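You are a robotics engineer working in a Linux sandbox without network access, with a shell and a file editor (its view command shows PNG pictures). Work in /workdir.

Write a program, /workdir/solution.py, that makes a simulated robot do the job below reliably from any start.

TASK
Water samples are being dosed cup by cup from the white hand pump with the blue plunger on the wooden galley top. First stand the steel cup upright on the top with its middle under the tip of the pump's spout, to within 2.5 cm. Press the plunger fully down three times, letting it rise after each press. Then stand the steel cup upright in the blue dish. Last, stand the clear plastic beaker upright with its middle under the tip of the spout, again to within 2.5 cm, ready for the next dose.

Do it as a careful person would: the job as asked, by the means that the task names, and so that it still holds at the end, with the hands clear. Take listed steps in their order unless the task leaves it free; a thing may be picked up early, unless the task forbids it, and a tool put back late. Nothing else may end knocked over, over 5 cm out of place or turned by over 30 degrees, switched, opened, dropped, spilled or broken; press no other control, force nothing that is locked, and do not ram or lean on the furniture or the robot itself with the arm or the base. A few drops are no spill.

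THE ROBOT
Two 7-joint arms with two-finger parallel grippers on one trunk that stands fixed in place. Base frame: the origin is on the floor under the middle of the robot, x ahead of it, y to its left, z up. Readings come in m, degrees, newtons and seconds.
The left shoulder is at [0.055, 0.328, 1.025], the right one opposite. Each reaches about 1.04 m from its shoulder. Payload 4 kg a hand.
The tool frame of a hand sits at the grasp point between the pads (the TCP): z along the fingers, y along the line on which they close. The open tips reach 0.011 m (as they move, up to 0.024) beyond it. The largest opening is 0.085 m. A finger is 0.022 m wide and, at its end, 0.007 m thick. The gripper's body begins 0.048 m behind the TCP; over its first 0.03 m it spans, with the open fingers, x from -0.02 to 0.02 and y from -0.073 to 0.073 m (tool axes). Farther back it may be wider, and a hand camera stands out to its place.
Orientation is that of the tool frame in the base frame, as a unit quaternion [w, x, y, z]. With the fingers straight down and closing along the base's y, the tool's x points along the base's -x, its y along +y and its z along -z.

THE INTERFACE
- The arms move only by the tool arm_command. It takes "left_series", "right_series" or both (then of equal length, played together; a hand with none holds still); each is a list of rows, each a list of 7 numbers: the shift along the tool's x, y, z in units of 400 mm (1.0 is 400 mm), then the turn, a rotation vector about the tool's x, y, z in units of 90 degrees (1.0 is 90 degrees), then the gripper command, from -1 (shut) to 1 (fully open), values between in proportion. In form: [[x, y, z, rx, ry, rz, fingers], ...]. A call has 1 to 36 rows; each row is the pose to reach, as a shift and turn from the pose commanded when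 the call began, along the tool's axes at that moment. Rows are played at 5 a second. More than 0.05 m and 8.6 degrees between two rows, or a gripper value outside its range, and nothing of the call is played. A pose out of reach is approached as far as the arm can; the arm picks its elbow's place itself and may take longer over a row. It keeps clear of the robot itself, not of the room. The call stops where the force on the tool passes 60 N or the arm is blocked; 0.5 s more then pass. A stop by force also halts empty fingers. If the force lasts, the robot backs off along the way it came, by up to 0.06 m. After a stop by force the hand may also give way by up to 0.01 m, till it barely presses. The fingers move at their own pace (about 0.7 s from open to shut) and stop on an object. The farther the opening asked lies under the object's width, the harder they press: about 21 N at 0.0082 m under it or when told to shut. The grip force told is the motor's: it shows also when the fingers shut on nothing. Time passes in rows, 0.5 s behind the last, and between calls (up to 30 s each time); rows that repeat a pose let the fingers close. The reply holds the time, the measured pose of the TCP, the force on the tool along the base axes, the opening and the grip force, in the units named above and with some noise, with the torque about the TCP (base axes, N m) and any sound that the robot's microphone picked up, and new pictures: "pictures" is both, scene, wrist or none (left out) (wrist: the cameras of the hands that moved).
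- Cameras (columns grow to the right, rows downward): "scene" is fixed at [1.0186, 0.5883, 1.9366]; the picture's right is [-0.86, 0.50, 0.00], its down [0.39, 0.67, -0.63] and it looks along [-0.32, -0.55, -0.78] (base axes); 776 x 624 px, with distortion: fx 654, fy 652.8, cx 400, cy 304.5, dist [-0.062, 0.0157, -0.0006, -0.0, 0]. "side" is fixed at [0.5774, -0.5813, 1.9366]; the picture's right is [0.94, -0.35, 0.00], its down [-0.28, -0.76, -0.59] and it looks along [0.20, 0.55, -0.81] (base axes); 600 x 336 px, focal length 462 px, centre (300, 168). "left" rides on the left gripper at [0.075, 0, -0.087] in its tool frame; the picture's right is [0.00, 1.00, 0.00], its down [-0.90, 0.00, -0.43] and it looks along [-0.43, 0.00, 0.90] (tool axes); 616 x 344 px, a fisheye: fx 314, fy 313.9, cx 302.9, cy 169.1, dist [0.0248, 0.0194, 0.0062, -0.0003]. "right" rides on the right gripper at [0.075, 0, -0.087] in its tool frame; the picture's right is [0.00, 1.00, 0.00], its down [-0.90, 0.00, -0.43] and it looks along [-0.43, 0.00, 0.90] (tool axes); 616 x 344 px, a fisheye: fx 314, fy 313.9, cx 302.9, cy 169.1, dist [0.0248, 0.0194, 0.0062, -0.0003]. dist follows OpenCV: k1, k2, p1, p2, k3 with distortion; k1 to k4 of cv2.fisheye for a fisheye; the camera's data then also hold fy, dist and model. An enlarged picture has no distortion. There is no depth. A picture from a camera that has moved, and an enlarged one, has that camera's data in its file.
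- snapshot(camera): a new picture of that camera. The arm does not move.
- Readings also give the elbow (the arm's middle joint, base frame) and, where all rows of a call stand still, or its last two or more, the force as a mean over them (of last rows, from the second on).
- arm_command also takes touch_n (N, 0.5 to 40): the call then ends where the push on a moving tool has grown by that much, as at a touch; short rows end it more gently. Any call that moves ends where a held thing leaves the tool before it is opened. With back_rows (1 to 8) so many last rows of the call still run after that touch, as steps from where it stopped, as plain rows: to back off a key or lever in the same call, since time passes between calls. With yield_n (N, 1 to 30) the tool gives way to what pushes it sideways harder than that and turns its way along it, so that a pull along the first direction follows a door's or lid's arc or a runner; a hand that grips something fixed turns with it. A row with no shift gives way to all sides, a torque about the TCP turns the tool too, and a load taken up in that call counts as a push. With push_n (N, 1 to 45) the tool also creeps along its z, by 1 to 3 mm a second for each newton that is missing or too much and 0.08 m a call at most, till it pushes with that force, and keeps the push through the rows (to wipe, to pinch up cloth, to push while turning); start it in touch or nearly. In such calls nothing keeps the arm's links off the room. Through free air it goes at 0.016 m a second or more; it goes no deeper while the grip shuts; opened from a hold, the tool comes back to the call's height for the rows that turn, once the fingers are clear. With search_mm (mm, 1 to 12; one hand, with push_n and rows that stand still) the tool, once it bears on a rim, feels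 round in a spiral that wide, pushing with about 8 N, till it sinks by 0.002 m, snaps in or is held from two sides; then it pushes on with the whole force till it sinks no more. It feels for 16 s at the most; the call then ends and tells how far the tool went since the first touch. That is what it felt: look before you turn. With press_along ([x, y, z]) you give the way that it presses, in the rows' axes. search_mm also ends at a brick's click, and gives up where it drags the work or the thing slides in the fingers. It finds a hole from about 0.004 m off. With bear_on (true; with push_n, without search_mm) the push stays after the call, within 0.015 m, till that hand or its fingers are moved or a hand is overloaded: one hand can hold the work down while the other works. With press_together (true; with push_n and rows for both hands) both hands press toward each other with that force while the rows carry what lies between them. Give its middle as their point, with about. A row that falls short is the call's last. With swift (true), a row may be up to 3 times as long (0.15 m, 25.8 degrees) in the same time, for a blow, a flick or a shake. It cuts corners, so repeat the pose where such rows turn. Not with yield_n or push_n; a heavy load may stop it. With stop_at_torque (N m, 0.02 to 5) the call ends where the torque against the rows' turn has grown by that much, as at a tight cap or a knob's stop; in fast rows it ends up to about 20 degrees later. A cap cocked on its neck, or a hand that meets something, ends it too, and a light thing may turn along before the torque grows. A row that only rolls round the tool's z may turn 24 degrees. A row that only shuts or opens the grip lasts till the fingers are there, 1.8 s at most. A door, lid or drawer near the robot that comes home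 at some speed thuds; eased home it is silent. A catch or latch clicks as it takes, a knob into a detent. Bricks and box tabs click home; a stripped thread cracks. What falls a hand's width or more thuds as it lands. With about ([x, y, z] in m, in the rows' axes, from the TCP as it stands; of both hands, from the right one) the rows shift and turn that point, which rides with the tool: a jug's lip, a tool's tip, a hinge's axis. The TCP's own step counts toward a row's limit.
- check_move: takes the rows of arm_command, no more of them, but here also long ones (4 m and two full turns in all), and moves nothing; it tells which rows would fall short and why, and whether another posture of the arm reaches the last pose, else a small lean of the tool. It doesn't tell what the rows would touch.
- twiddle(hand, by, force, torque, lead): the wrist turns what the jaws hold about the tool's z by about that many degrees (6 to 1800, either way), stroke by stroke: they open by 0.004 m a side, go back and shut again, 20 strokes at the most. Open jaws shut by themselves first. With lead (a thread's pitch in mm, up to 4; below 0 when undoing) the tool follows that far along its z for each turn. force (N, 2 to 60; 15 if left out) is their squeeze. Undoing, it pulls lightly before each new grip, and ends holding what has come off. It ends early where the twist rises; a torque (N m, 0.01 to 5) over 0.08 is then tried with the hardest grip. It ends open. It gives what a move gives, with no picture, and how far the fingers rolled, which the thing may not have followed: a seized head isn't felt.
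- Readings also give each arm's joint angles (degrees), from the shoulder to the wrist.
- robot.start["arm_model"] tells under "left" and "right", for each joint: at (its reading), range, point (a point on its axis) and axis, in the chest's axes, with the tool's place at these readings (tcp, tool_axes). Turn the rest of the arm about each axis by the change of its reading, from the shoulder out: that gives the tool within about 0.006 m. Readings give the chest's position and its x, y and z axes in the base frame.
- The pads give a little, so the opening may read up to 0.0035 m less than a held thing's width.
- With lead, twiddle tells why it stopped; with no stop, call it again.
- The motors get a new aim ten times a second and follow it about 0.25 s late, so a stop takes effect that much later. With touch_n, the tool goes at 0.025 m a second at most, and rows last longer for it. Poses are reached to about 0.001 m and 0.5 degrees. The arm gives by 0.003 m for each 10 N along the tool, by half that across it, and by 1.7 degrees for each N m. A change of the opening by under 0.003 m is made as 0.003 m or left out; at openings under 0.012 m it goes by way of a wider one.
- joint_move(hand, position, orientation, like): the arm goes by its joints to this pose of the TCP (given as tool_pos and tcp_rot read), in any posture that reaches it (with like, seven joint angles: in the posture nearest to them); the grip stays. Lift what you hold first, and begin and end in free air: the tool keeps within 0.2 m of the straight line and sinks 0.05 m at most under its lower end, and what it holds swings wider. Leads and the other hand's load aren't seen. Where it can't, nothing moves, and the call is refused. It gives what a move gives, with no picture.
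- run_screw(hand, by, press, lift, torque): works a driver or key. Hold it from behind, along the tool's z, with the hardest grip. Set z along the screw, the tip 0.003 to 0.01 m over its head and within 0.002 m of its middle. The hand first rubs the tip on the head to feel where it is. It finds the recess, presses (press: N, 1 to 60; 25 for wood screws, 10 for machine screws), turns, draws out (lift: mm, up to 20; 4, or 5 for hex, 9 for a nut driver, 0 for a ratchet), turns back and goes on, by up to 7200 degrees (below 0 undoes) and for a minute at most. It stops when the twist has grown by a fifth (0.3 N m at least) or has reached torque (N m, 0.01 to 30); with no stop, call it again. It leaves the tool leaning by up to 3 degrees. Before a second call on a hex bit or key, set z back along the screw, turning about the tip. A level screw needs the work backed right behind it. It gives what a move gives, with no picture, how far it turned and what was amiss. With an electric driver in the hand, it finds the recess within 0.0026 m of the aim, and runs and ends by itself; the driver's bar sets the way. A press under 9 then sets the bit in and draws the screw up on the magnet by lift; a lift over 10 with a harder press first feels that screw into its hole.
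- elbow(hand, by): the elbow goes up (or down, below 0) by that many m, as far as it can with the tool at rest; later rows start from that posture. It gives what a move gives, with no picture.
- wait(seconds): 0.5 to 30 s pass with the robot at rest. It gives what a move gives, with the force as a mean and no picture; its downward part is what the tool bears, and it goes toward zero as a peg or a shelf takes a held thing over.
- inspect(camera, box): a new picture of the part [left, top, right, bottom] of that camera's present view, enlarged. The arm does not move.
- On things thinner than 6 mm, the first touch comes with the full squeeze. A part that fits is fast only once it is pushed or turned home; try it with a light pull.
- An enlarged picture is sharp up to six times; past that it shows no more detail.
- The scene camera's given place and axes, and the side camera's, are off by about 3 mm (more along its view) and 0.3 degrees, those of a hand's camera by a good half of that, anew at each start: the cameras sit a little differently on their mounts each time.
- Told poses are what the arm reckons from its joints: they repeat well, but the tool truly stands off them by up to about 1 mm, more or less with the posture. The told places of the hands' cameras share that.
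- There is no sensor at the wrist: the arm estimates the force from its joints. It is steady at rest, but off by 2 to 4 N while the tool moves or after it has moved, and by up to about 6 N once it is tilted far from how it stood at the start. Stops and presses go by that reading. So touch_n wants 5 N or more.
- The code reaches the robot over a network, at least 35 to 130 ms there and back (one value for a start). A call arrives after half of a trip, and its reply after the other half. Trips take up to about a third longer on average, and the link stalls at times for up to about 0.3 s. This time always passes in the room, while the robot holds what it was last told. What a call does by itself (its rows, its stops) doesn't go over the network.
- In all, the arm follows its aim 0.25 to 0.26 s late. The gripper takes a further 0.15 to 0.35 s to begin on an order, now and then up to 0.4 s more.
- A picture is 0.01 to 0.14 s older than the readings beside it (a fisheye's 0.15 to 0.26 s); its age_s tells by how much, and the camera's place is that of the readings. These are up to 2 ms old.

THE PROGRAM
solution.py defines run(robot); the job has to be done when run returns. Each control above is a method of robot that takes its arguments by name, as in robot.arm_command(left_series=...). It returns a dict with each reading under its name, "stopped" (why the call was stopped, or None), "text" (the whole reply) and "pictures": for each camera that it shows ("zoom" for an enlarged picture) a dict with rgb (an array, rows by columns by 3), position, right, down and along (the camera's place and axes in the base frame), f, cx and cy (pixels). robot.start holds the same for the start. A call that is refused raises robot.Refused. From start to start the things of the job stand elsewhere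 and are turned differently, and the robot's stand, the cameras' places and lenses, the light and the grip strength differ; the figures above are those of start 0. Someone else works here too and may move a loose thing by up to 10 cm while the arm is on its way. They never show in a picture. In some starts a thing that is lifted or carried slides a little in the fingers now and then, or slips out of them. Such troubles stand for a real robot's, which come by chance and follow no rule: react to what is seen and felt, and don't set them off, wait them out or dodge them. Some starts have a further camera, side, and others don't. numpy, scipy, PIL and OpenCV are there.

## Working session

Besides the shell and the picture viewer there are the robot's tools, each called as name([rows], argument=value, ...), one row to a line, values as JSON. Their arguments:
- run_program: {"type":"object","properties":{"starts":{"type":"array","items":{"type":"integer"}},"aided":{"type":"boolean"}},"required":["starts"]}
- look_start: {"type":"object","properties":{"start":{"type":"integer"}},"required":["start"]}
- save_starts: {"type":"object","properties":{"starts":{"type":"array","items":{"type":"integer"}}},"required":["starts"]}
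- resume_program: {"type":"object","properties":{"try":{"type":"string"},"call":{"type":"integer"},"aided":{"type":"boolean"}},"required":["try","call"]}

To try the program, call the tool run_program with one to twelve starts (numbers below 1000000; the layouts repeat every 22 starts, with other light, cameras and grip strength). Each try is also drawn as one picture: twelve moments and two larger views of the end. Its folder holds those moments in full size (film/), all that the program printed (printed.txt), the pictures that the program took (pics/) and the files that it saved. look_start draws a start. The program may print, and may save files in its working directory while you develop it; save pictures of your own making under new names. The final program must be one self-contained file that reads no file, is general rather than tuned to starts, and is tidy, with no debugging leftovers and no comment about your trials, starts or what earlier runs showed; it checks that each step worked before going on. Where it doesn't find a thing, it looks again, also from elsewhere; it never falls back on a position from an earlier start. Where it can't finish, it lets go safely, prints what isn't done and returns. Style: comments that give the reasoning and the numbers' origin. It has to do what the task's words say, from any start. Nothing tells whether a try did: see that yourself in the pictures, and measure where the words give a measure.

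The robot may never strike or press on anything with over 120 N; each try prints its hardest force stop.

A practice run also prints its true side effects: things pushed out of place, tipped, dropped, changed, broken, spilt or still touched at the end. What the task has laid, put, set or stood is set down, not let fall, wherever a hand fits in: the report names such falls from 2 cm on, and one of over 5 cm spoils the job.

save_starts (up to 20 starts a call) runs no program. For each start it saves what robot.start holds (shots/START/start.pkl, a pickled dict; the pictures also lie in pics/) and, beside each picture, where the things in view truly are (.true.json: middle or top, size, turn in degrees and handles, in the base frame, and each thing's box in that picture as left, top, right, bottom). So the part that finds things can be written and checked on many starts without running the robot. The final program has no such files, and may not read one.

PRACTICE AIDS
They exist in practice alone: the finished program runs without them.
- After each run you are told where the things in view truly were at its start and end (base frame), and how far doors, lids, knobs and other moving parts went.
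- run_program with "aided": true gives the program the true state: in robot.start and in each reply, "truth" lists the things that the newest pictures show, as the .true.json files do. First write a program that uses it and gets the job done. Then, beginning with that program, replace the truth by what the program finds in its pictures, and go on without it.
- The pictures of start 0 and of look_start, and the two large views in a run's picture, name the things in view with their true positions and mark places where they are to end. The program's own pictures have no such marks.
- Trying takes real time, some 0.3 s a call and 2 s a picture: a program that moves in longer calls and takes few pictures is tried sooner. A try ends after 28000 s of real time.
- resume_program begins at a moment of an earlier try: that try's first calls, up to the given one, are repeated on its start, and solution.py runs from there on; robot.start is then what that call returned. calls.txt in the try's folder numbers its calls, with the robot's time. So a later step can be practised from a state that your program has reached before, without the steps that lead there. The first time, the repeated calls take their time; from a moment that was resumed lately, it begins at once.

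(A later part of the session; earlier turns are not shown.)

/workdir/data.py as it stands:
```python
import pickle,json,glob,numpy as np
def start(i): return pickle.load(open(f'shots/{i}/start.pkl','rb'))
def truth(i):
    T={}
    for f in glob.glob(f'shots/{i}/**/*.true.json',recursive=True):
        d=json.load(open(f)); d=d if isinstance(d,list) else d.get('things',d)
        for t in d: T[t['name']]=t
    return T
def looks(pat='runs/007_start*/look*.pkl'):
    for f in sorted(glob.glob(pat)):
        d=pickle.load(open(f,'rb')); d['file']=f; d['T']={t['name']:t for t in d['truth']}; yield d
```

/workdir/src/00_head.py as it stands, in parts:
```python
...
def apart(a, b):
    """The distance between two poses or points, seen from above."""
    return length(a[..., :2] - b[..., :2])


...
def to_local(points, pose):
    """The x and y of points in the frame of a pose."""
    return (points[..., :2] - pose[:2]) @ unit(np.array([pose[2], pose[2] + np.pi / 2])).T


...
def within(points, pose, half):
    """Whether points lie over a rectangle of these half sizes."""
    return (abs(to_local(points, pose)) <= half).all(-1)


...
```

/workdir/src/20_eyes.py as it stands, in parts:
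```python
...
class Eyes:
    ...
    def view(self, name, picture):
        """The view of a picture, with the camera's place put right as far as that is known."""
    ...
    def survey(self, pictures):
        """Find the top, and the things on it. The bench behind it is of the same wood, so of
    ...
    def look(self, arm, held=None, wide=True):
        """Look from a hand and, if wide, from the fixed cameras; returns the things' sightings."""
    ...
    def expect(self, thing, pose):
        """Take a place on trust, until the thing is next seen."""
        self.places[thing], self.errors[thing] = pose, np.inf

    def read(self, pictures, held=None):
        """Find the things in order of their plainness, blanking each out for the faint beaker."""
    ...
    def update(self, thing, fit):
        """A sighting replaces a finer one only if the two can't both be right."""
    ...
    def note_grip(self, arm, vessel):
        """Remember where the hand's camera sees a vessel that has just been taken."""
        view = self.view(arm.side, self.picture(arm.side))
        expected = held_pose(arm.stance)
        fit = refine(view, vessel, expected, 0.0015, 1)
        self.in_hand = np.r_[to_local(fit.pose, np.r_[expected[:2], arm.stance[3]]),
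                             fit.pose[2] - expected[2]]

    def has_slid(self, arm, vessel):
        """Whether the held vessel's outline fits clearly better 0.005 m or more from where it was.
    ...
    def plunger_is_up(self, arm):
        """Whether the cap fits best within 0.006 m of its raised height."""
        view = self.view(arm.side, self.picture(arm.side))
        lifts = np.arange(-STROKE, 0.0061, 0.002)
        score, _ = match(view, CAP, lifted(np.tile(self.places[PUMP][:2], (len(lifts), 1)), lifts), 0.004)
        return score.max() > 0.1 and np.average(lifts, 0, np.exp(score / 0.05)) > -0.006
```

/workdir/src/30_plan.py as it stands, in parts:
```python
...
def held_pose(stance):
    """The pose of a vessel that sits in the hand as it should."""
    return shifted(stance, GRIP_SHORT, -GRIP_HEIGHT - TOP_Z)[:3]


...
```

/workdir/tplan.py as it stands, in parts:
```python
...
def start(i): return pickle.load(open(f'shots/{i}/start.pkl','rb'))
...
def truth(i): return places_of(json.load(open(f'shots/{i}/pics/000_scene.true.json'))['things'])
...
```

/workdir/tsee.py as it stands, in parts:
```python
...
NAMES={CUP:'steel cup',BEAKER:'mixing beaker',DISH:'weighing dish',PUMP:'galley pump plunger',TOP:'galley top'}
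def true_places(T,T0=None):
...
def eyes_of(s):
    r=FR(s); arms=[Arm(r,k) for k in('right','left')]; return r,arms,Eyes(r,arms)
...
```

```bash
cd /workdir; cat > t_looks.py <<'E'
exec(open('tsee.py').read())
BY={v:k for k,v in NAMES.items()}; BY.update({'steel cup':CUP,'clear beaker':BEAKER})
for i in map(int,sys.argv[1:]):
    s=start(i); T0=truth(i); s=dict(s); s['pictures']={k:v for k,v in s['pictures'].items() if k!='side'}
    r,arms,E=eyes_of(s); E.survey(s['pictures']); T=dict(T0); A={a.side:a for a in arms}; was=None
    for d in looks(f'runs/007_start{i}/look*.pkl'):
        T.update(d['T']); P=true_places(T); a=A[d['side']]; a.pose,a.width,a.posture,a.stance=d['pose'],d['width'],d['posture'],d['stance']
        held=BY.get(d['held']); r.pics=d['pics']; t=time.time()
        if was and not held: E.expect(was,np.r_[held_pose(last)[:2],held_pose(last)[2]*0+DISH_FLOOR*within(held_pose(last),E.places[DISH],DISH_HALF)]) if a.width>0.083 else None
        extra=''
        if held and not was: E.note_grip(a,held); extra=f'in_hand {E.in_hand}'
        elif held: extra=f'slid {E.has_slid(a,held)} true {to_local(P[held],np.r_[held_pose(a.stance)[:2],a.stance[3]])} {P[held][2]-held_pose(a.stance)[2]:.3f} tilt {T[NAMES[held]].get("tilt")}'
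        if a.width<0.01: extra=f'up {E.plunger_is_up(a)} {T[NAMES[PUMP]].get("now")}'
        S=E.look(a,held,wide='scene' in d['pics'])
        if held: last=a.stance
        was=held
        o=[]
        for th in (PUMP,DISH,CUP,BEAKER):
            if th==held: o.append(f'{str(th)[-4:]} held      '); continue
            e=apart(E.places[th],P[th])*1000; f=S.get(th)
            o.append(f'{str(th)[-4:]} {e:4.1f} '+(f'{f.view.name[:1]}{f.evidence:.2f}' if f else '  -  ')+('!!!' if e>12 else ''))
        print(i,d['file'][-7:-4],'z%.2f w%2.0f'%(a.stance[2],a.width*1000),' '.join(o),'%.1fs'%(time.time()-t),extra,flush=True)
    print('offsets',{k:np.round(np.median(v,0),4) for k,v in E.offsets.items() if v},{k:len(v) for k,v in E.offsets.items()})
E
(python t_looks.py 0 2 > /tmp/p1.txt 2>&1 &  python t_looks.py 10 7 > /tmp/p2.txt 2>&1; wait); cat /tmp/p1.txt /tmp/p2.txt | cut -c1-190
```

```text
0 000 z1.16 w85 pump  3.6 r0.76 dish  2.5 s1.00  cup  2.6 r0.93 aker  1.4 s0.88 0.3s 
0 001 z0.98 w85 pump  3.6   -   dish  2.5   -    cup  1.7 r0.91 aker  1.4   -   0.2s 
0 002 z0.95 w85 pump  3.6   -   dish  2.5   -    cup  1.7   -   aker  1.4   -   0.2s 
0 003 z0.97 w68 pump  3.6   -   dish  2.5   -    cup held       aker  1.4   -   0.2s in_hand [ 0.003 -0.001 -0.002]
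0 004 z0.96 w68 pump  3.6 r0.33 dish  2.5   -    cup held       aker  1.4   -   0.2s slid False true [-0.    -0.001] -0.000 tilt 0
0 005 z0.96 w68 pump  8.4 r0.35 dish  2.5   -    cup held       aker  1.4   -   0.2s slid False true [-0.    -0.001] -0.000 tilt 0
0 006 z0.98 w85 pump  8.4   -   dish  2.5   -    cup  1.6 r0.91 aker  1.4   -   0.2s 
0 007 z1.16 w85 pump  1.2 r0.56 dish  2.5 s1.00  cup  1.6 r0.89 aker  1.6 s0.75 0.2s 
0 008 z1.16 w 0 pump  1.6 r0.52 dish  2.5 s1.00  cup  1.6 r0.55 aker  1.9 s0.74 0.5s up True -0.0
0 009 z1.13 w 0 pump  1.6   -   dish  2.5   -    cup  1.6   -   aker  1.9   -   0.2s up False -0.0
0 010 z1.06 w 0 pump  1.6   -   dish  2.5   -    cup  1.6   -   aker  1.9   -   0.2s up False 0.03
0 011 z1.16 w 0 pump  0.7 r0.57 dish  2.5 s1.00  cup  1.6 r0.54 aker  1.9 s0.75 0.5s up True -0.0
0 012 z1.13 w 0 pump  0.7   -   dish  2.5   -    cup  1.6   -   aker  1.9   -   0.2s up False -0.0
0 013 z1.06 w 0 pump  0.7   -   dish  2.5   -    cup  1.6   -   aker  1.9   -   0.2s up False 0.03
0 014 z1.16 w 0 pump  1.6 r0.59 dish  2.5 s1.00  cup  1.6 r0.55 aker  2.1 s0.74 0.5s up True -0.0
0 015 z1.13 w 0 pump  1.6   -   dish  2.5   -    cup  1.6   -   aker  2.1   -   0.2s up False -0.0
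0 016 z1.06 w 0 pump  1.6   -   dish  2.5   -    cup  1.6   -   aker  2.1   -   0.2s up False 0.03
0 017 z1.16 w 0 pump  0.9 r0.58 dish  2.5 s1.00  cup  1.6 r0.50 aker  1.7 s0.74 0.5s up True -0.0
0 018 z1.16 w85 pump  1.4 r0.67 dish  2.5 s1.00  cup  1.6 r0.84 aker  1.6 s0.76 0.4s 
0 019 z0.98 w85 pump  1.4   -   dish  2.5   -    cup  1.1 r0.82 aker  1.6   -   0.2s 
0 020 z0.95 w85 pump  1.4   -   dish  2.5   -    cup  1.1   -   aker  1.6   -   0.2s 
0 021 z1.01 w68 pump  1.4   -   dish  2.5 r0.49  cup held       aker  1.6   -   0.2s in_hand [ 0.003 -0.001 -0.003]
0 022 z1.01 w68 pump  1.4   -   dish  2.5   -    cup held       aker  1.6   -   0.2s slid False true [0. 0.] -0.001 tilt 0
0 023 z1.01 w68 pump  1.4   -   dish  2.5   -    cup held       aker  1.6   -   0.2s slid False true [0. 0.] -0.001 tilt 0
0 024 z0.99 w85 pump  1.4   -   dish  2.4 r0.47  cup  2.3 r0.82 aker  1.6   -   0.3s 
0 025 z1.16 w85 pump  1.4 s0.79 dish  2.4 r0.72  cup  2.3 r0.75 aker  1.1 s0.83 0.2s 
0 026 z1.16 w85 pump  1.4 s0.79 dish  2.4 s0.91  cup  2.3 r1.00 aker  3.6 r0.90 0.1s 
0 027 z0.98 w85 pump  1.4   -   dish  2.4   -    cup  2.3   -   aker  3.1 r0.81 0.3s 
0 028 z1.16 w85 pump  1.4 s0.79 dish  2.4 s0.91  cup  2.3 r1.00 aker  3.8 r0.94 0.1s 
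0 029 z0.98 w85 pump  1.4   -   dish  2.4 r0.50  cup  2.3   -   aker  3.6 r0.78 0.3s 
0 030 z0.95 w85 pump  1.4   -   dish  2.4   -    cup  2.3   -   aker  3.6   -   0.3s 
0 031 z0.97 w76 pump  1.4   -   dish  2.4 r0.43  cup  2.3 r0.70 aker held       0.2s in_hand [ 0.003 -0.    -0.003]
0 032 z0.96 w76 pump  1.4 r0.33 dish  2.4   -    cup  2.3   -   aker held       0.2s slid False true [-0.    -0.001] -0.002 tilt 0
0 033 z0.96 w76 pump  2.6 r0.35 dish  2.4   -    cup  2.3   -   aker held       0.2s slid False true [-0.    -0.002] -0.001 tilt 0
0 034 z0.98 w85 pump  2.6   -   dish  2.4   -    cup  2.3   -   aker  1.1 r0.62 0.3s 
0 035 z1.16 w85 pump  1.9 r0.58 dish  2.4 s0.91  cup  2.3 s0.54 aker  1.1 r0.63 0.4s 
offsets {'scene': array([0.006, 0.011]), 'right': np.float64(-0.0003), 'left': np.float64(0.0003)} {'scene': 8, 'right': 6, 'left': 2}
2 000 z1.16 w85 pump  1.6 s0.73 dish  0.2 s1.00  cup  1.3 l0.85 aker  1.7 s0.97 0.7s 
2 001 z0.98 w85 pump  1.6 l0.31 dish  0.2   -    cup  0.1 l0.86 aker  1.7 l0.47 0.2s 
2 002 z0.95 w85 pump  1.6 l0.28 dish  0.2   -    cup  1.1 l0.64 aker  1.7   -   0.2s 
2 003 z0.97 w69 pump  1.6 l0.32 dish  0.2   -    cup held       aker  1.7 l0.33 0.2s in_hand [ 0.002  0.001 -0.003]
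2 004 z0.96 w69 pump  1.6 l0.32 dish  0.2   -    cup held       aker  1.7   -   0.2s slid False true [0.    0.001] 0.001 tilt 0
2 005 z0.96 w69 pump  1.6   -   dish  0.2   -    cup held       aker  1.7   -   0.2s slid False true [ 0.001 -0.   ] -0.000 tilt 0
2 006 z0.98 w85 pump  1.6 l0.40 dish  0.2   -    cup  0.5 l0.86 aker  1.7   -   0.3s 
2 007 z1.16 w85 pump  0.4 l0.77 dish  0.2 s0.99  cup  0.5 l0.71 aker  1.3 s0.96 0.5s 
2 008 z1.16 w 0 pump  0.7 s0.65 dish  0.2 s0.99  cup  0.5 l0.70 aker  1.2 s0.95 0.4s up True -0.0
2 009 z1.13 w 0 pump  0.7   -   dish  0.2   -    cup  0.5   -   aker  1.2   -   0.2s up False -0.0
2 010 z1.06 w 0 pump  0.7   -   dish  0.2   -    cup  0.5   -   aker  1.2   -   0.2s up False 0.03
2 011 z1.16 w 0 pump  1.2 l0.74 dish  0.9 s0.99  cup  0.5 l0.73 aker  0.2 s0.94 0.4s up True -0.0
2 012 z1.13 w 0 pump  1.2   -   dish  0.9   -    cup  0.5   -   aker  0.2   -   0.2s up False -0.0
2 013 z1.06 w 0 pump  1.2   -   dish  0.9   -    cup  0.5   -   aker  0.2   -   0.2s up False 0.03
2 014 z1.16 w 0 pump  0.8 l0.76 dish  1.9 s0.99  cup  0.5 l0.71 aker  2.7 l0.87 0.4s up True -0.0
2 015 z1.13 w 0 pump  0.8   -   dish  1.9   -    cup  0.5   -   aker  2.7   -   0.2s up False -0.0
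2 016 z1.06 w 0 pump  0.8   -   dish  1.9   -    cup  0.5   -   aker  2.7   -   0.2s up False 0.03
2 017 z1.16 w 0 pump  0.9 l0.73 dish  2.4 s0.99  cup  0.5 l0.70 aker  1.4 s0.95 0.4s up True -0.0
2 018 z1.16 w85 pump  2.5 l0.79 dish  2.4 s1.00  cup  0.5 l0.76 aker  1.0 s0.98 0.1s 
2 019 z0.98 w85 pump  2.5   -   dish  2.4   -    cup  1.0 l0.81 aker  3.1 l0.91 0.2s 
2 020 z0.95 w85 pump  2.5   -   dish  2.4   -    cup  1.0   -   aker  3.1 l0.53 0.2s 
2 021 z1.01 w69 pump  2.5   -   dish  2.4 l0.42  cup held       aker  2.6 l0.71 0.3s in_hand [0.003 0.002 0.   ]
2 022 z1.01 w69 pump  2.5   -   dish  2.4   -    cup held       aker  2.6 l0.58 0.2s slid False true [0.    0.002] 0.002 tilt 0
2 023 z1.01 w69 pump  2.5   -   dish  2.4   -    cup held       aker  2.6 l0.58 0.2s slid False true [0.    0.002] 0.002 tilt 0
2 024 z0.99 w85 pump  2.5   -   dish  1.1 l0.57  cup  1.9 l0.88 aker  2.6 l0.61 0.3s 
2 025 z1.16 w85 pump  2.1 s0.73 dish  1.1 l0.86  cup  1.9 l0.80 aker  0.9 s0.95 0.1s 
2 026 z1.16 w85 pump  2.2 s0.72 dish  1.1 s0.89  cup  1.9 s0.86 aker  3.6 l0.88 0.4s 
2 027 z0.98 w85 pump  2.2 l0.36 dish  1.1   -    cup  1.9   -   aker  1.0 l0.96 0.2s 
2 028 z0.95 w85 pump  2.2 l0.33 dish  1.1   -    cup  1.9   -   aker  1.0   -   0.2s 
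2 029 z0.97 w78 pump  2.2 l0.43 dish  1.1   -    cup  1.9   -   aker held       0.2s in_hand [ 0.008  0.001 -0.   ]
2 030 z0.96 w78 pump  2.2 l0.30 dish  1.1   -    cup  1.9   -   aker held       0.2s slid False true [0.011 0.002] -0.009 tilt 5
2 031 z0.96 w78 pump  2.2   -   dish  1.1   -    cup  1.9   -   aker held       0.2s slid False true [0.013 0.002] -0.009 tilt 4
2 032 z0.99 w85 pump  2.2   -   dish  1.1   -    cup  1.9   -   aker  1.6 l0.71 0.2s 
2 033 z1.16 w85 pump  2.5 s0.70 dish  1.1 s0.96  cup  1.9 s0.86 aker  1.6 l0.74 0.4s 
2 034 z1.16 w85 pump  2.5 s0.71 dish  1.1 s0.97  cup  1.9 s0.86 aker  1.6 l0.73 0.4s 
2 035 z0.98 w85 pump  2.5 l0.40 dish  1.1   -    cup  1.9   -   aker  0.3 l0.68 0.2s 
2 036 z0.95 w85 pump  2.5   -   dish  1.1   -    cup  1.9   -   aker  0.3   -   0.2s 
2 037 z0.97 w77 pump  2.5   -   dish  1.1   -    cup  1.9   -   aker held       0.2s in_hand [ 0.004 -0.001 -0.001]
2 038 z0.96 w77 pump  2.5 l0.29 dish  1.1   -    cup  1.9   -   aker held       0.2s slid False true [ 0. -0.] -0.001 tilt 0
2 039 z0.96 w77 pump  2.5   -   dish  1.1   -    cup  1.9   -   aker held       0.2s slid False true [ 0.001 -0.   ] -0.000 tilt 0
2 040 z0.98 w85 pump  2.5 l0.35 dish  1.1   -    cup  1.9   -   aker  2.6 l0.73 0.2s 
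2 041 z1.16 w85 pump  2.6 s0.67 dish  1.1 s0.97  cup  1.9 s0.86 aker  2.6 l0.75 0.4s 
offsets {'scene': array([0.005, 0.002]), 'left': np.float64(0.0005)} {'scene': 15, 'right': 0, 'left': 16}
10 000 z1.16 w85 pump  3.9 s0.79 dish  4.1 s0.91  cup  3.3 l0.90 aker  1.7 s1.00 0.2s 
10 001 z0.98 w85 pump  3.9   -   dish  0.3 l0.79  cup  1.5 l0.89 aker  1.7   -   0.3s 
10 002 z0.95 w85 pump  3.9   -   dish  0.7 l0.77  cup  1.7 l0.44 aker  1.7   -   0.3s 
10 003 z0.97 w68 pump  3.9   -   dish  0.7 l0.35  cup held       aker  1.7   -   0.3s in_hand [ 0.     0.    -0.007]
10 004 z0.96 w68 pump  3.9 l0.30 dish  0.7   -    cup held       aker  1.7   -   0.2s slid False true [-0.004 -0.   ] -0.005 tilt 7
10 005 z0.96 w68 pump  3.9   -   dish  0.7   -    cup held       aker  1.7   -   0.3s slid False true [-0.004  0.   ] -0.005 tilt 7
10 006 z0.99 w85 pump  3.9   -   dish  0.7   -    cup  1.6 l0.72 aker  1.7   -   0.3s 
10 007 z1.16 w85 pump  3.6 s0.76 dish  2.2 s0.90  cup  1.6 s0.92 aker  0.5 s0.89 0.5s 
10 008 z1.16 w 0 pump  3.6 s0.78 dish  2.4 s0.92  cup  1.6 s0.92 aker  3.3 s1.00 0.5s up True -0.0
10 009 z1.13 w 0 pump  3.6   -   dish  2.4   -    cup  1.6   -   aker  3.3   -   0.2s up True -0.0
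10 010 z1.06 w 0 pump  3.6   -   dish  2.4   -    cup  1.6   -   aker  3.3   -   0.3s up False 0.03
10 011 z1.16 w 0 pump  3.6 s0.81 dish  2.4 s0.92  cup  1.6 l0.86 aker  3.0 s1.00 0.5s up True -0.0
10 012 z1.13 w 0 pump  3.6   -   dish  2.4   -    cup  1.6   -   aker  3.0   -   0.2s up True -0.0
10 013 z1.06 w 0 pump  3.6   -   dish  2.4   -    cup  1.6   -   aker  3.0   -   0.3s up False 0.03
10 014 z1.16 w 0 pump  2.6 s0.78 dish  2.9 s0.92  cup  1.6 l0.80 aker  2.0 s1.00 0.5s up True -0.0
10 015 z1.13 w 0 pump  2.6   -   dish  2.9   -    cup  1.6   -   aker  2.0   -   0.3s up True -0.0
10 016 z1.06 w 0 pump  2.6   -   dish  2.9   -    cup  1.6   -   aker  2.0   -   0.3s up False 0.03
10 017 z1.16 w 0 pump  1.9 s0.80 dish  3.8 s0.92  cup  1.6 l0.83 aker  1.4 s1.00 0.5s up True -0.0
10 018 z1.16 w85 pump  2.3 s0.76 dish  4.4 s0.93  cup  1.6 l0.79 aker  2.1 s1.00 0.5s 
10 019 z0.98 w85 pump  2.3   -   dish  4.4   -    cup  0.9 l0.84 aker  2.1   -   0.3s 
10 020 z0.95 w85 pump  2.3   -   dish  4.4   -    cup  1.0 l0.46 aker  2.1   -   0.3s 
10 021 z1.01 w69 pump  2.3 l0.38 dish  4.4   -    cup held       aker  2.1   -   0.2s in_hand [ 0.  0. -0.]
10 022 z1.01 w69 pump  2.3   -   dish  4.4   -    cup held       aker  2.1   -   0.2s slid False true [-0.001 -0.001] -0.000 tilt 0
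10 023 z1.01 w69 pump  2.3   -   dish  4.4   -    cup held       aker  2.1   -   0.2s slid False true [-0.001 -0.001] -0.000 tilt 0
10 024 z0.99 w85 pump  2.3   -   dish  1.0 l0.57  cup  1.6 l0.83 aker  2.1   -   0.3s 
10 025 z1.16 w85 pump  2.5 s0.79 dish  1.0 l0.80  cup  1.6 l0.86 aker  1.6 s1.00 0.1s 
10 026 z1.16 w85 pump  2.5 s0.79 dish  1.0 s0.84  cup  1.6 s0.95 aker  1.2 l0.99 0.4s 
10 027 z0.98 w85 pump  2.5   -   dish  1.0   -    cup  1.6   -   aker  0.5 l0.99 0.2s 
10 028 z0.95 w85 pump  2.5   -   dish  1.0   -    cup  1.6   -   aker  0.5   -   0.3s 
10 029 z0.97 w76 pump  2.5 l0.27 dish  1.0   -    cup  1.6   -   aker held       0.2s in_hand [-0.001 -0.    -0.001]
10 030 z0.96 w76 pump  2.5   -   dish  1.0   -    cup  1.6   -   aker held       0.2s slid True true [-0.002 -0.001] -0.001 tilt 3
10 031 z0.96 w76 pump  2.5   -   dish  1.0   -    cup  1.6   -   aker held       0.2s slid True true [-0.002 -0.001] -0.001 tilt 3
10 032 z0.99 w85 pump  2.5 l0.37 dish  1.0   -    cup  1.6   -   aker  0.6 l0.77 0.3s 
10 033 z1.16 w85 pump  2.4 s0.76 dish  1.0 s0.85  cup  1.6 s0.95 aker  0.6 l0.77 0.4s 
offsets {'scene': array([-0.001,  0.009]), 'left': np.float64(-0.0012)} {'scene': 10, 'right': 0, 'left': 11}
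7 000 z1.16 w85 pump  3.7 s0.69 dish  1.8 s1.00  cup  1.4 r0.90 aker  0.9 r0.99 0.1s 
7 001 z0.98 w85 pump  3.7   -   dish  1.8 r0.51  cup  1.8 r0.88 aker  2.5 r0.75 0.3s 
7 002 z0.95 w85 pump  3.7   -   dish  1.8   -    cup  1.3 r0.48 aker  2.5 r0.64 0.2s 
7 003 z0.97 w70 pump  3.7   -   dish  1.8   -    cup held       aker  1.2 r1.00 0.3s in_hand [-0.003 -0.002 -0.003]
7 004 z0.96 w69 pump  3.7 r0.34 dish  1.8   -    cup held       aker  1.2   -   0.2s slid True true [-0.001 -0.   ] -0.001 tilt 17
7 005 z0.96 w69 pump  2.9 r0.37 dish  1.8   -    cup held       aker  1.2   -   0.2s slid True true [-0.     0.001] -0.001 tilt 18
7 006 z0.99 w85 pump  2.9 r0.41 dish  1.8   -    cup  1.4 r0.84 aker  1.2   -   0.2s 
7 007 z1.16 w85 pump  1.6 r0.68 dish  1.7 s1.00  cup  1.4 r0.80 aker  1.2 s1.00 0.4s 
7 008 z1.16 w85 pump  1.6 r0.68 dish  2.4 s1.00  cup  1.4 r0.88 aker  1.2 r1.00 0.4s 
7 009 z0.98 w85 pump  3.6 r0.44 dish  2.4   -    cup  0.9 r0.77 aker  1.2   -   0.2s 
7 010 z0.95 w85 pump  3.5 r0.38 dish  2.4   -    cup  0.9   -   aker  1.2   -   0.2s 
7 011 z0.97 w68 pump  3.5 r0.33 dish  2.4   -    cup held       aker  1.2   -   0.2s in_hand [-0.    -0.    -0.001]
7 012 z0.96 w68 pump  3.5 r0.34 dish  2.4   -    cup held       aker  1.2   -   0.3s slid False true [0. 0.] -0.000 tilt 0
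7 013 z0.96 w69 pump  3.5 r0.36 dish  2.4   -    cup held       aker  1.2   -   0.2s slid True true [0.001 0.001] -0.001 tilt 17
7 014 z0.99 w85 pump 18.8 r0.49!!! dish  2.4   -    cup  0.3 r0.81 aker  1.2   -   0.3s 
7 015 z1.16 w85 pump  1.3 r0.66 dish  2.6 s1.00  cup  0.3 r0.88 aker  1.2 s1.00 0.4s 
7 016 z1.16 w85 pump  1.5 r0.66 dish  2.6 s1.00  cup  0.3 r0.83 aker  1.2 r1.00 0.4s 
7 017 z0.98 w85 pump  1.5 r0.41 dish  2.6   -    cup  1.2 r0.81 aker  1.2   -   0.2s 
7 018 z0.95 w85 pump  4.3 r0.46 dish  2.6   -    cup  0.6 r0.43 aker  1.2   -   0.3s 
7 019 z0.97 w68 pump  4.3   -   dish  2.6   -    cup held       aker  1.2   -   0.2s in_hand [-0.001  0.001  0.   ]
7 020 z0.96 w68 pump  4.3 r0.33 dish  2.6   -    cup held       aker  1.2   -   0.2s slid False true [-0.     0.002] -0.000 tilt 0
7 021 z0.96 w67 pump  4.3 r0.35 dish  2.6   -    cup held       aker  1.2   -   0.2s slid False true [0.001 0.001] 0.004 tilt 2
7 022 z0.98 w85 pump  4.3   -   dish  2.6   -    cup  0.4 r0.91 aker  1.2   -   0.2s 
7 023 z1.16 w85 pump  4.3 r0.70 dish  2.9 s1.00  cup  0.4 r0.82 aker  1.2 s1.00 0.4s 
7 024 z1.16 w 0 pump  4.3 r0.64 dish  3.4 s1.00  cup  0.4 r0.53 aker  1.2 s1.00 0.4s up True -0.0
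7 025 z1.13 w 0 pump  4.3   -   dish  3.4   -    cup  0.4   -   aker  1.2   -   0.2s up False -0.0
7 026 z1.06 w 0 pump  4.3   -   dish  3.4   -    cup  0.4   -   aker  1.2   -   0.2s up False 0.03
7 027 z1.16 w 0 pump  4.3 r0.63 dish  3.4 s1.00  cup  0.4 r0.56 aker  1.2 s1.00 0.4s up True -0.0
7 028 z1.13 w 0 pump  4.3   -   dish  3.4   -    cup  0.4   -   aker  1.2   -   0.2s up False -0.0
7 029 z1.06 w 0 pump  4.3   -   dish  3.4   -    cup  0.4   -   aker  1.2   -   0.2s up False 0.03
7 030 z1.16 w 0 pump  4.3 r0.65 dish  3.4 s1.00  cup  0.4 r0.51 aker  1.2 s1.00 0.4s up True -0.0
7 031 z1.13 w 0 pump  4.3   -   dish  3.4   -    cup  0.4   -   aker  1.2   -   0.2s up False -0.0
7 032 z1.06 w 0 pump  4.3   -   dish  3.4   -    cup  0.4   -   aker  1.2   -   0.2s up False 0.03
7 033 z1.16 w 0 pump  4.3 r0.64 dish  3.4 s1.00  cup  0.4 r0.46 aker  1.2 s1.00 0.4s up True -0.0
7 034 z1.16 w85 pump  4.3 r0.86 dish  3.4 s1.00  cup  0.4 r0.79 aker  1.2 s1.00 0.3s 
7 035 z0.98 w85 pump  4.3   -   dish  3.4   -    cup  0.8 r0.85 aker  1.2   -   0.2s 
7 036 z0.95 w85 pump  4.3   -   dish  3.4   -    cup  0.8   -   aker  1.2   -   0.2s 
7 037 z1.01 w68 pump  4.3   -   dish  3.4   -    cup held       aker  1.6 r0.69 0.2s in_hand [ 0.002  0.    -0.001]
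7 038 z1.01 w68 pump  4.3   -   dish  3.4   -    cup held       aker  1.6 r0.33 0.2s slid False true [0.001 0.001] -0.000 tilt 2
7 039 z1.01 w68 pump  4.3   -   dish  3.4   -    cup held       aker  1.6 r0.33 0.2s slid False true [0.002 0.   ] -0.000 tilt 2
7 040 z0.99 w85 pump  4.3   -   dish  1.9 r0.56  cup  1.1 r0.85 aker  1.6 r0.53 0.3s 
7 041 z1.16 w85 pump  4.3 s0.70 dish  1.9 r0.88  cup  1.1 r0.79 aker  3.0 s1.00 0.0s 
7 042 z1.16 w85 pump  4.3 r0.82 dish  1.9 s0.97  cup  1.1 s0.88 aker  0.3 r1.00 0.4s 
7 043 z0.98 w85 pump  4.3   -   dish  1.9   -    cup  1.1   -   aker  1.0 r0.93 0.2s 
7 044 z0.95 w85 pump  4.3   -   dish  1.9   -    cup  1.1   -   aker  1.0   -   0.2s 
7 045 z0.97 w77 pump  4.3   -   dish  1.9   -    cup  1.1   -   aker held       0.2s in_hand [ 0.     0.    -0.001]
7 046 z0.96 w77 pump  4.3 r0.33 dish  1.9   -    cup  1.1   -   aker held       0.2s slid False true [0.    0.001] -0.000 tilt 0
7 047 z0.96 w77 pump  4.3 r0.30 dish  1.9   -    cup  1.1   -   aker held       0.2s slid False true [0.    0.001] -0.001 tilt 0
7 048 z0.98 w85 pump  4.3 r0.36 dish  1.9   -    cup  1.1   -   aker  2.3 r0.84 0.2s 
7 049 z1.16 w85 pump  4.3 r0.70 dish  1.9 s0.97  cup  1.1 s0.88 aker  2.3 r0.77 0.4s 
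offsets {'scene': array([ 0.004, -0.005]), 'right': np.float64(-0.0027)} {'scene': 16, 'right': 6, 'left': 0}
```

```bash
cd /workdir; ls runs | tail -30; grep -h "^press" runs/007_start*/printed.txt | awk 'NR%3==1' ; grep -h -i "left the\|leave" runs/*/printed.txt | cut -c1-420 | head -8; grep -h -i "stopped" runs/007_start0/printed.txt | cut -c1-420 | head -4
```

```text
003_start8
004_start8
005_start8
006_start8
007_start0
007_start1
007_start10
007_start11
007_start12
007_start2
007_start3
007_start4
007_start5
007_start6
007_start7
007_start9
008_start5
009_start4
010_start7
press [-0.0004 -0.     -0.0007] 19.7 click
press [ 0.0003  0.001  -0.0011] 30.400000000000002 click
press [0.0001 0.0003 0.0004] 22.0 click
press [-0.0003 -0.001  -0.002 ] 17.9 click
press [ 0.0006  0.001  -0.001 ] 23.8 click
press [-0.0007  0.0014 -0.0005] 23.2 click
press [-0.0009 -0.0013 -0.0024] 18.0 click
press [-0.0006  0.0008 -0.0006] 14.7 click
press [-0.0006 -0.0005 -0.0009] 16.3 click
press [-0.0002  0.0001 -0.0009] 16.9 click
press [-0.0007  0.0019 -0.0012] 18.9 click
press [-0.0012  0.0003 -0.0003] 23.3 click
  t 138.0 r [0.6995, -0.2144, 0.9713] F [-1.0, -1.6, 2.0] w 0.0336 1.8 q [  8  32 -16 114 -49 -36  37] el [ 0.28 -0.3   1.38] stopped in row 13 (right hand): the held thing left the tool; the commanded pose is now the measured one
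Moving the clear beaker: stopped in row 13 (right hand): the held thing left the tool; the commanded pose is now the measured one
  t 166.2 r [0.7915, -0.0755, 0.9824] F [-0.8, -2.0, 8.6] w 0.032 10.9 q [  46   47   44   94 -131   27  109] el [ 0.28 -0.11  1.31] stopped in row 14 (right hand): the held thing left the tool; the commanded pose is now the measured one
Moving the clear beaker: stopped in row 14 (right hand): the held thing left the tool; the commanded pose is now the measured one
  t 26.2 r [0.629, -0.2794, 0.9714] F [-0.9, 1.7, 1.1] w 0.0637 29.8 q [  4  28 -23 125 -57 -49  34] el [ 0.26 -0.32  1.4 ] stopped in row 6 (right hand): the held thing left the tool; the commanded pose is now the measured one
Moving the clear beaker: stopped in row 6 (right hand): the held thing left the tool; the commanded pose is now the measured one
t 140.2 [0.6951, -0.2076, 0.9665] w 0.073 0.7 F [-0.2, -1.1, 0.6] [([0.72, -0.205, 0.942], 9, 50.0)] stopped in row 15 (right hand): the held thing left the tool None
  t 36.9 r [0.8583, -0.2514, 0.9524] F [-1.7, -0.6, 0.7] w 0.0683 20.9 q [  39   61   65   88 -126   39   88] el [ 0.36 -0.11  1.22] stopped in row 6 (right hand): the force on the tool changed by as much as was asked; the commanded pose now lies on the row's line, as far along as the tool got
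  t 115.7 r [0.706, 0.2553, 0.9545] F [-2.1, -0.3, 0.7] w 0.0677 20.1 q [  60   62   52   69 -115   40   85] el [ 0.25 -0.01  1.22] stopped in row 6 (right hand): the force on the tool changed by as much as was asked; the commanded pose now lies on the row's line, as far along as the tool got
  t 170.8 r [0.8577, -0.2509, 0.9517] F [-0.8, -0.9, 0.4] w 0.0762 20.6 q [ 33  54  50  88  53 -30 -81] el [ 0.35 -0.15  1.27] stopped in row 6 (right hand): the force on the tool changed by as much as was asked; the commanded pose now lies on the row's line, as far along as the tool got
```

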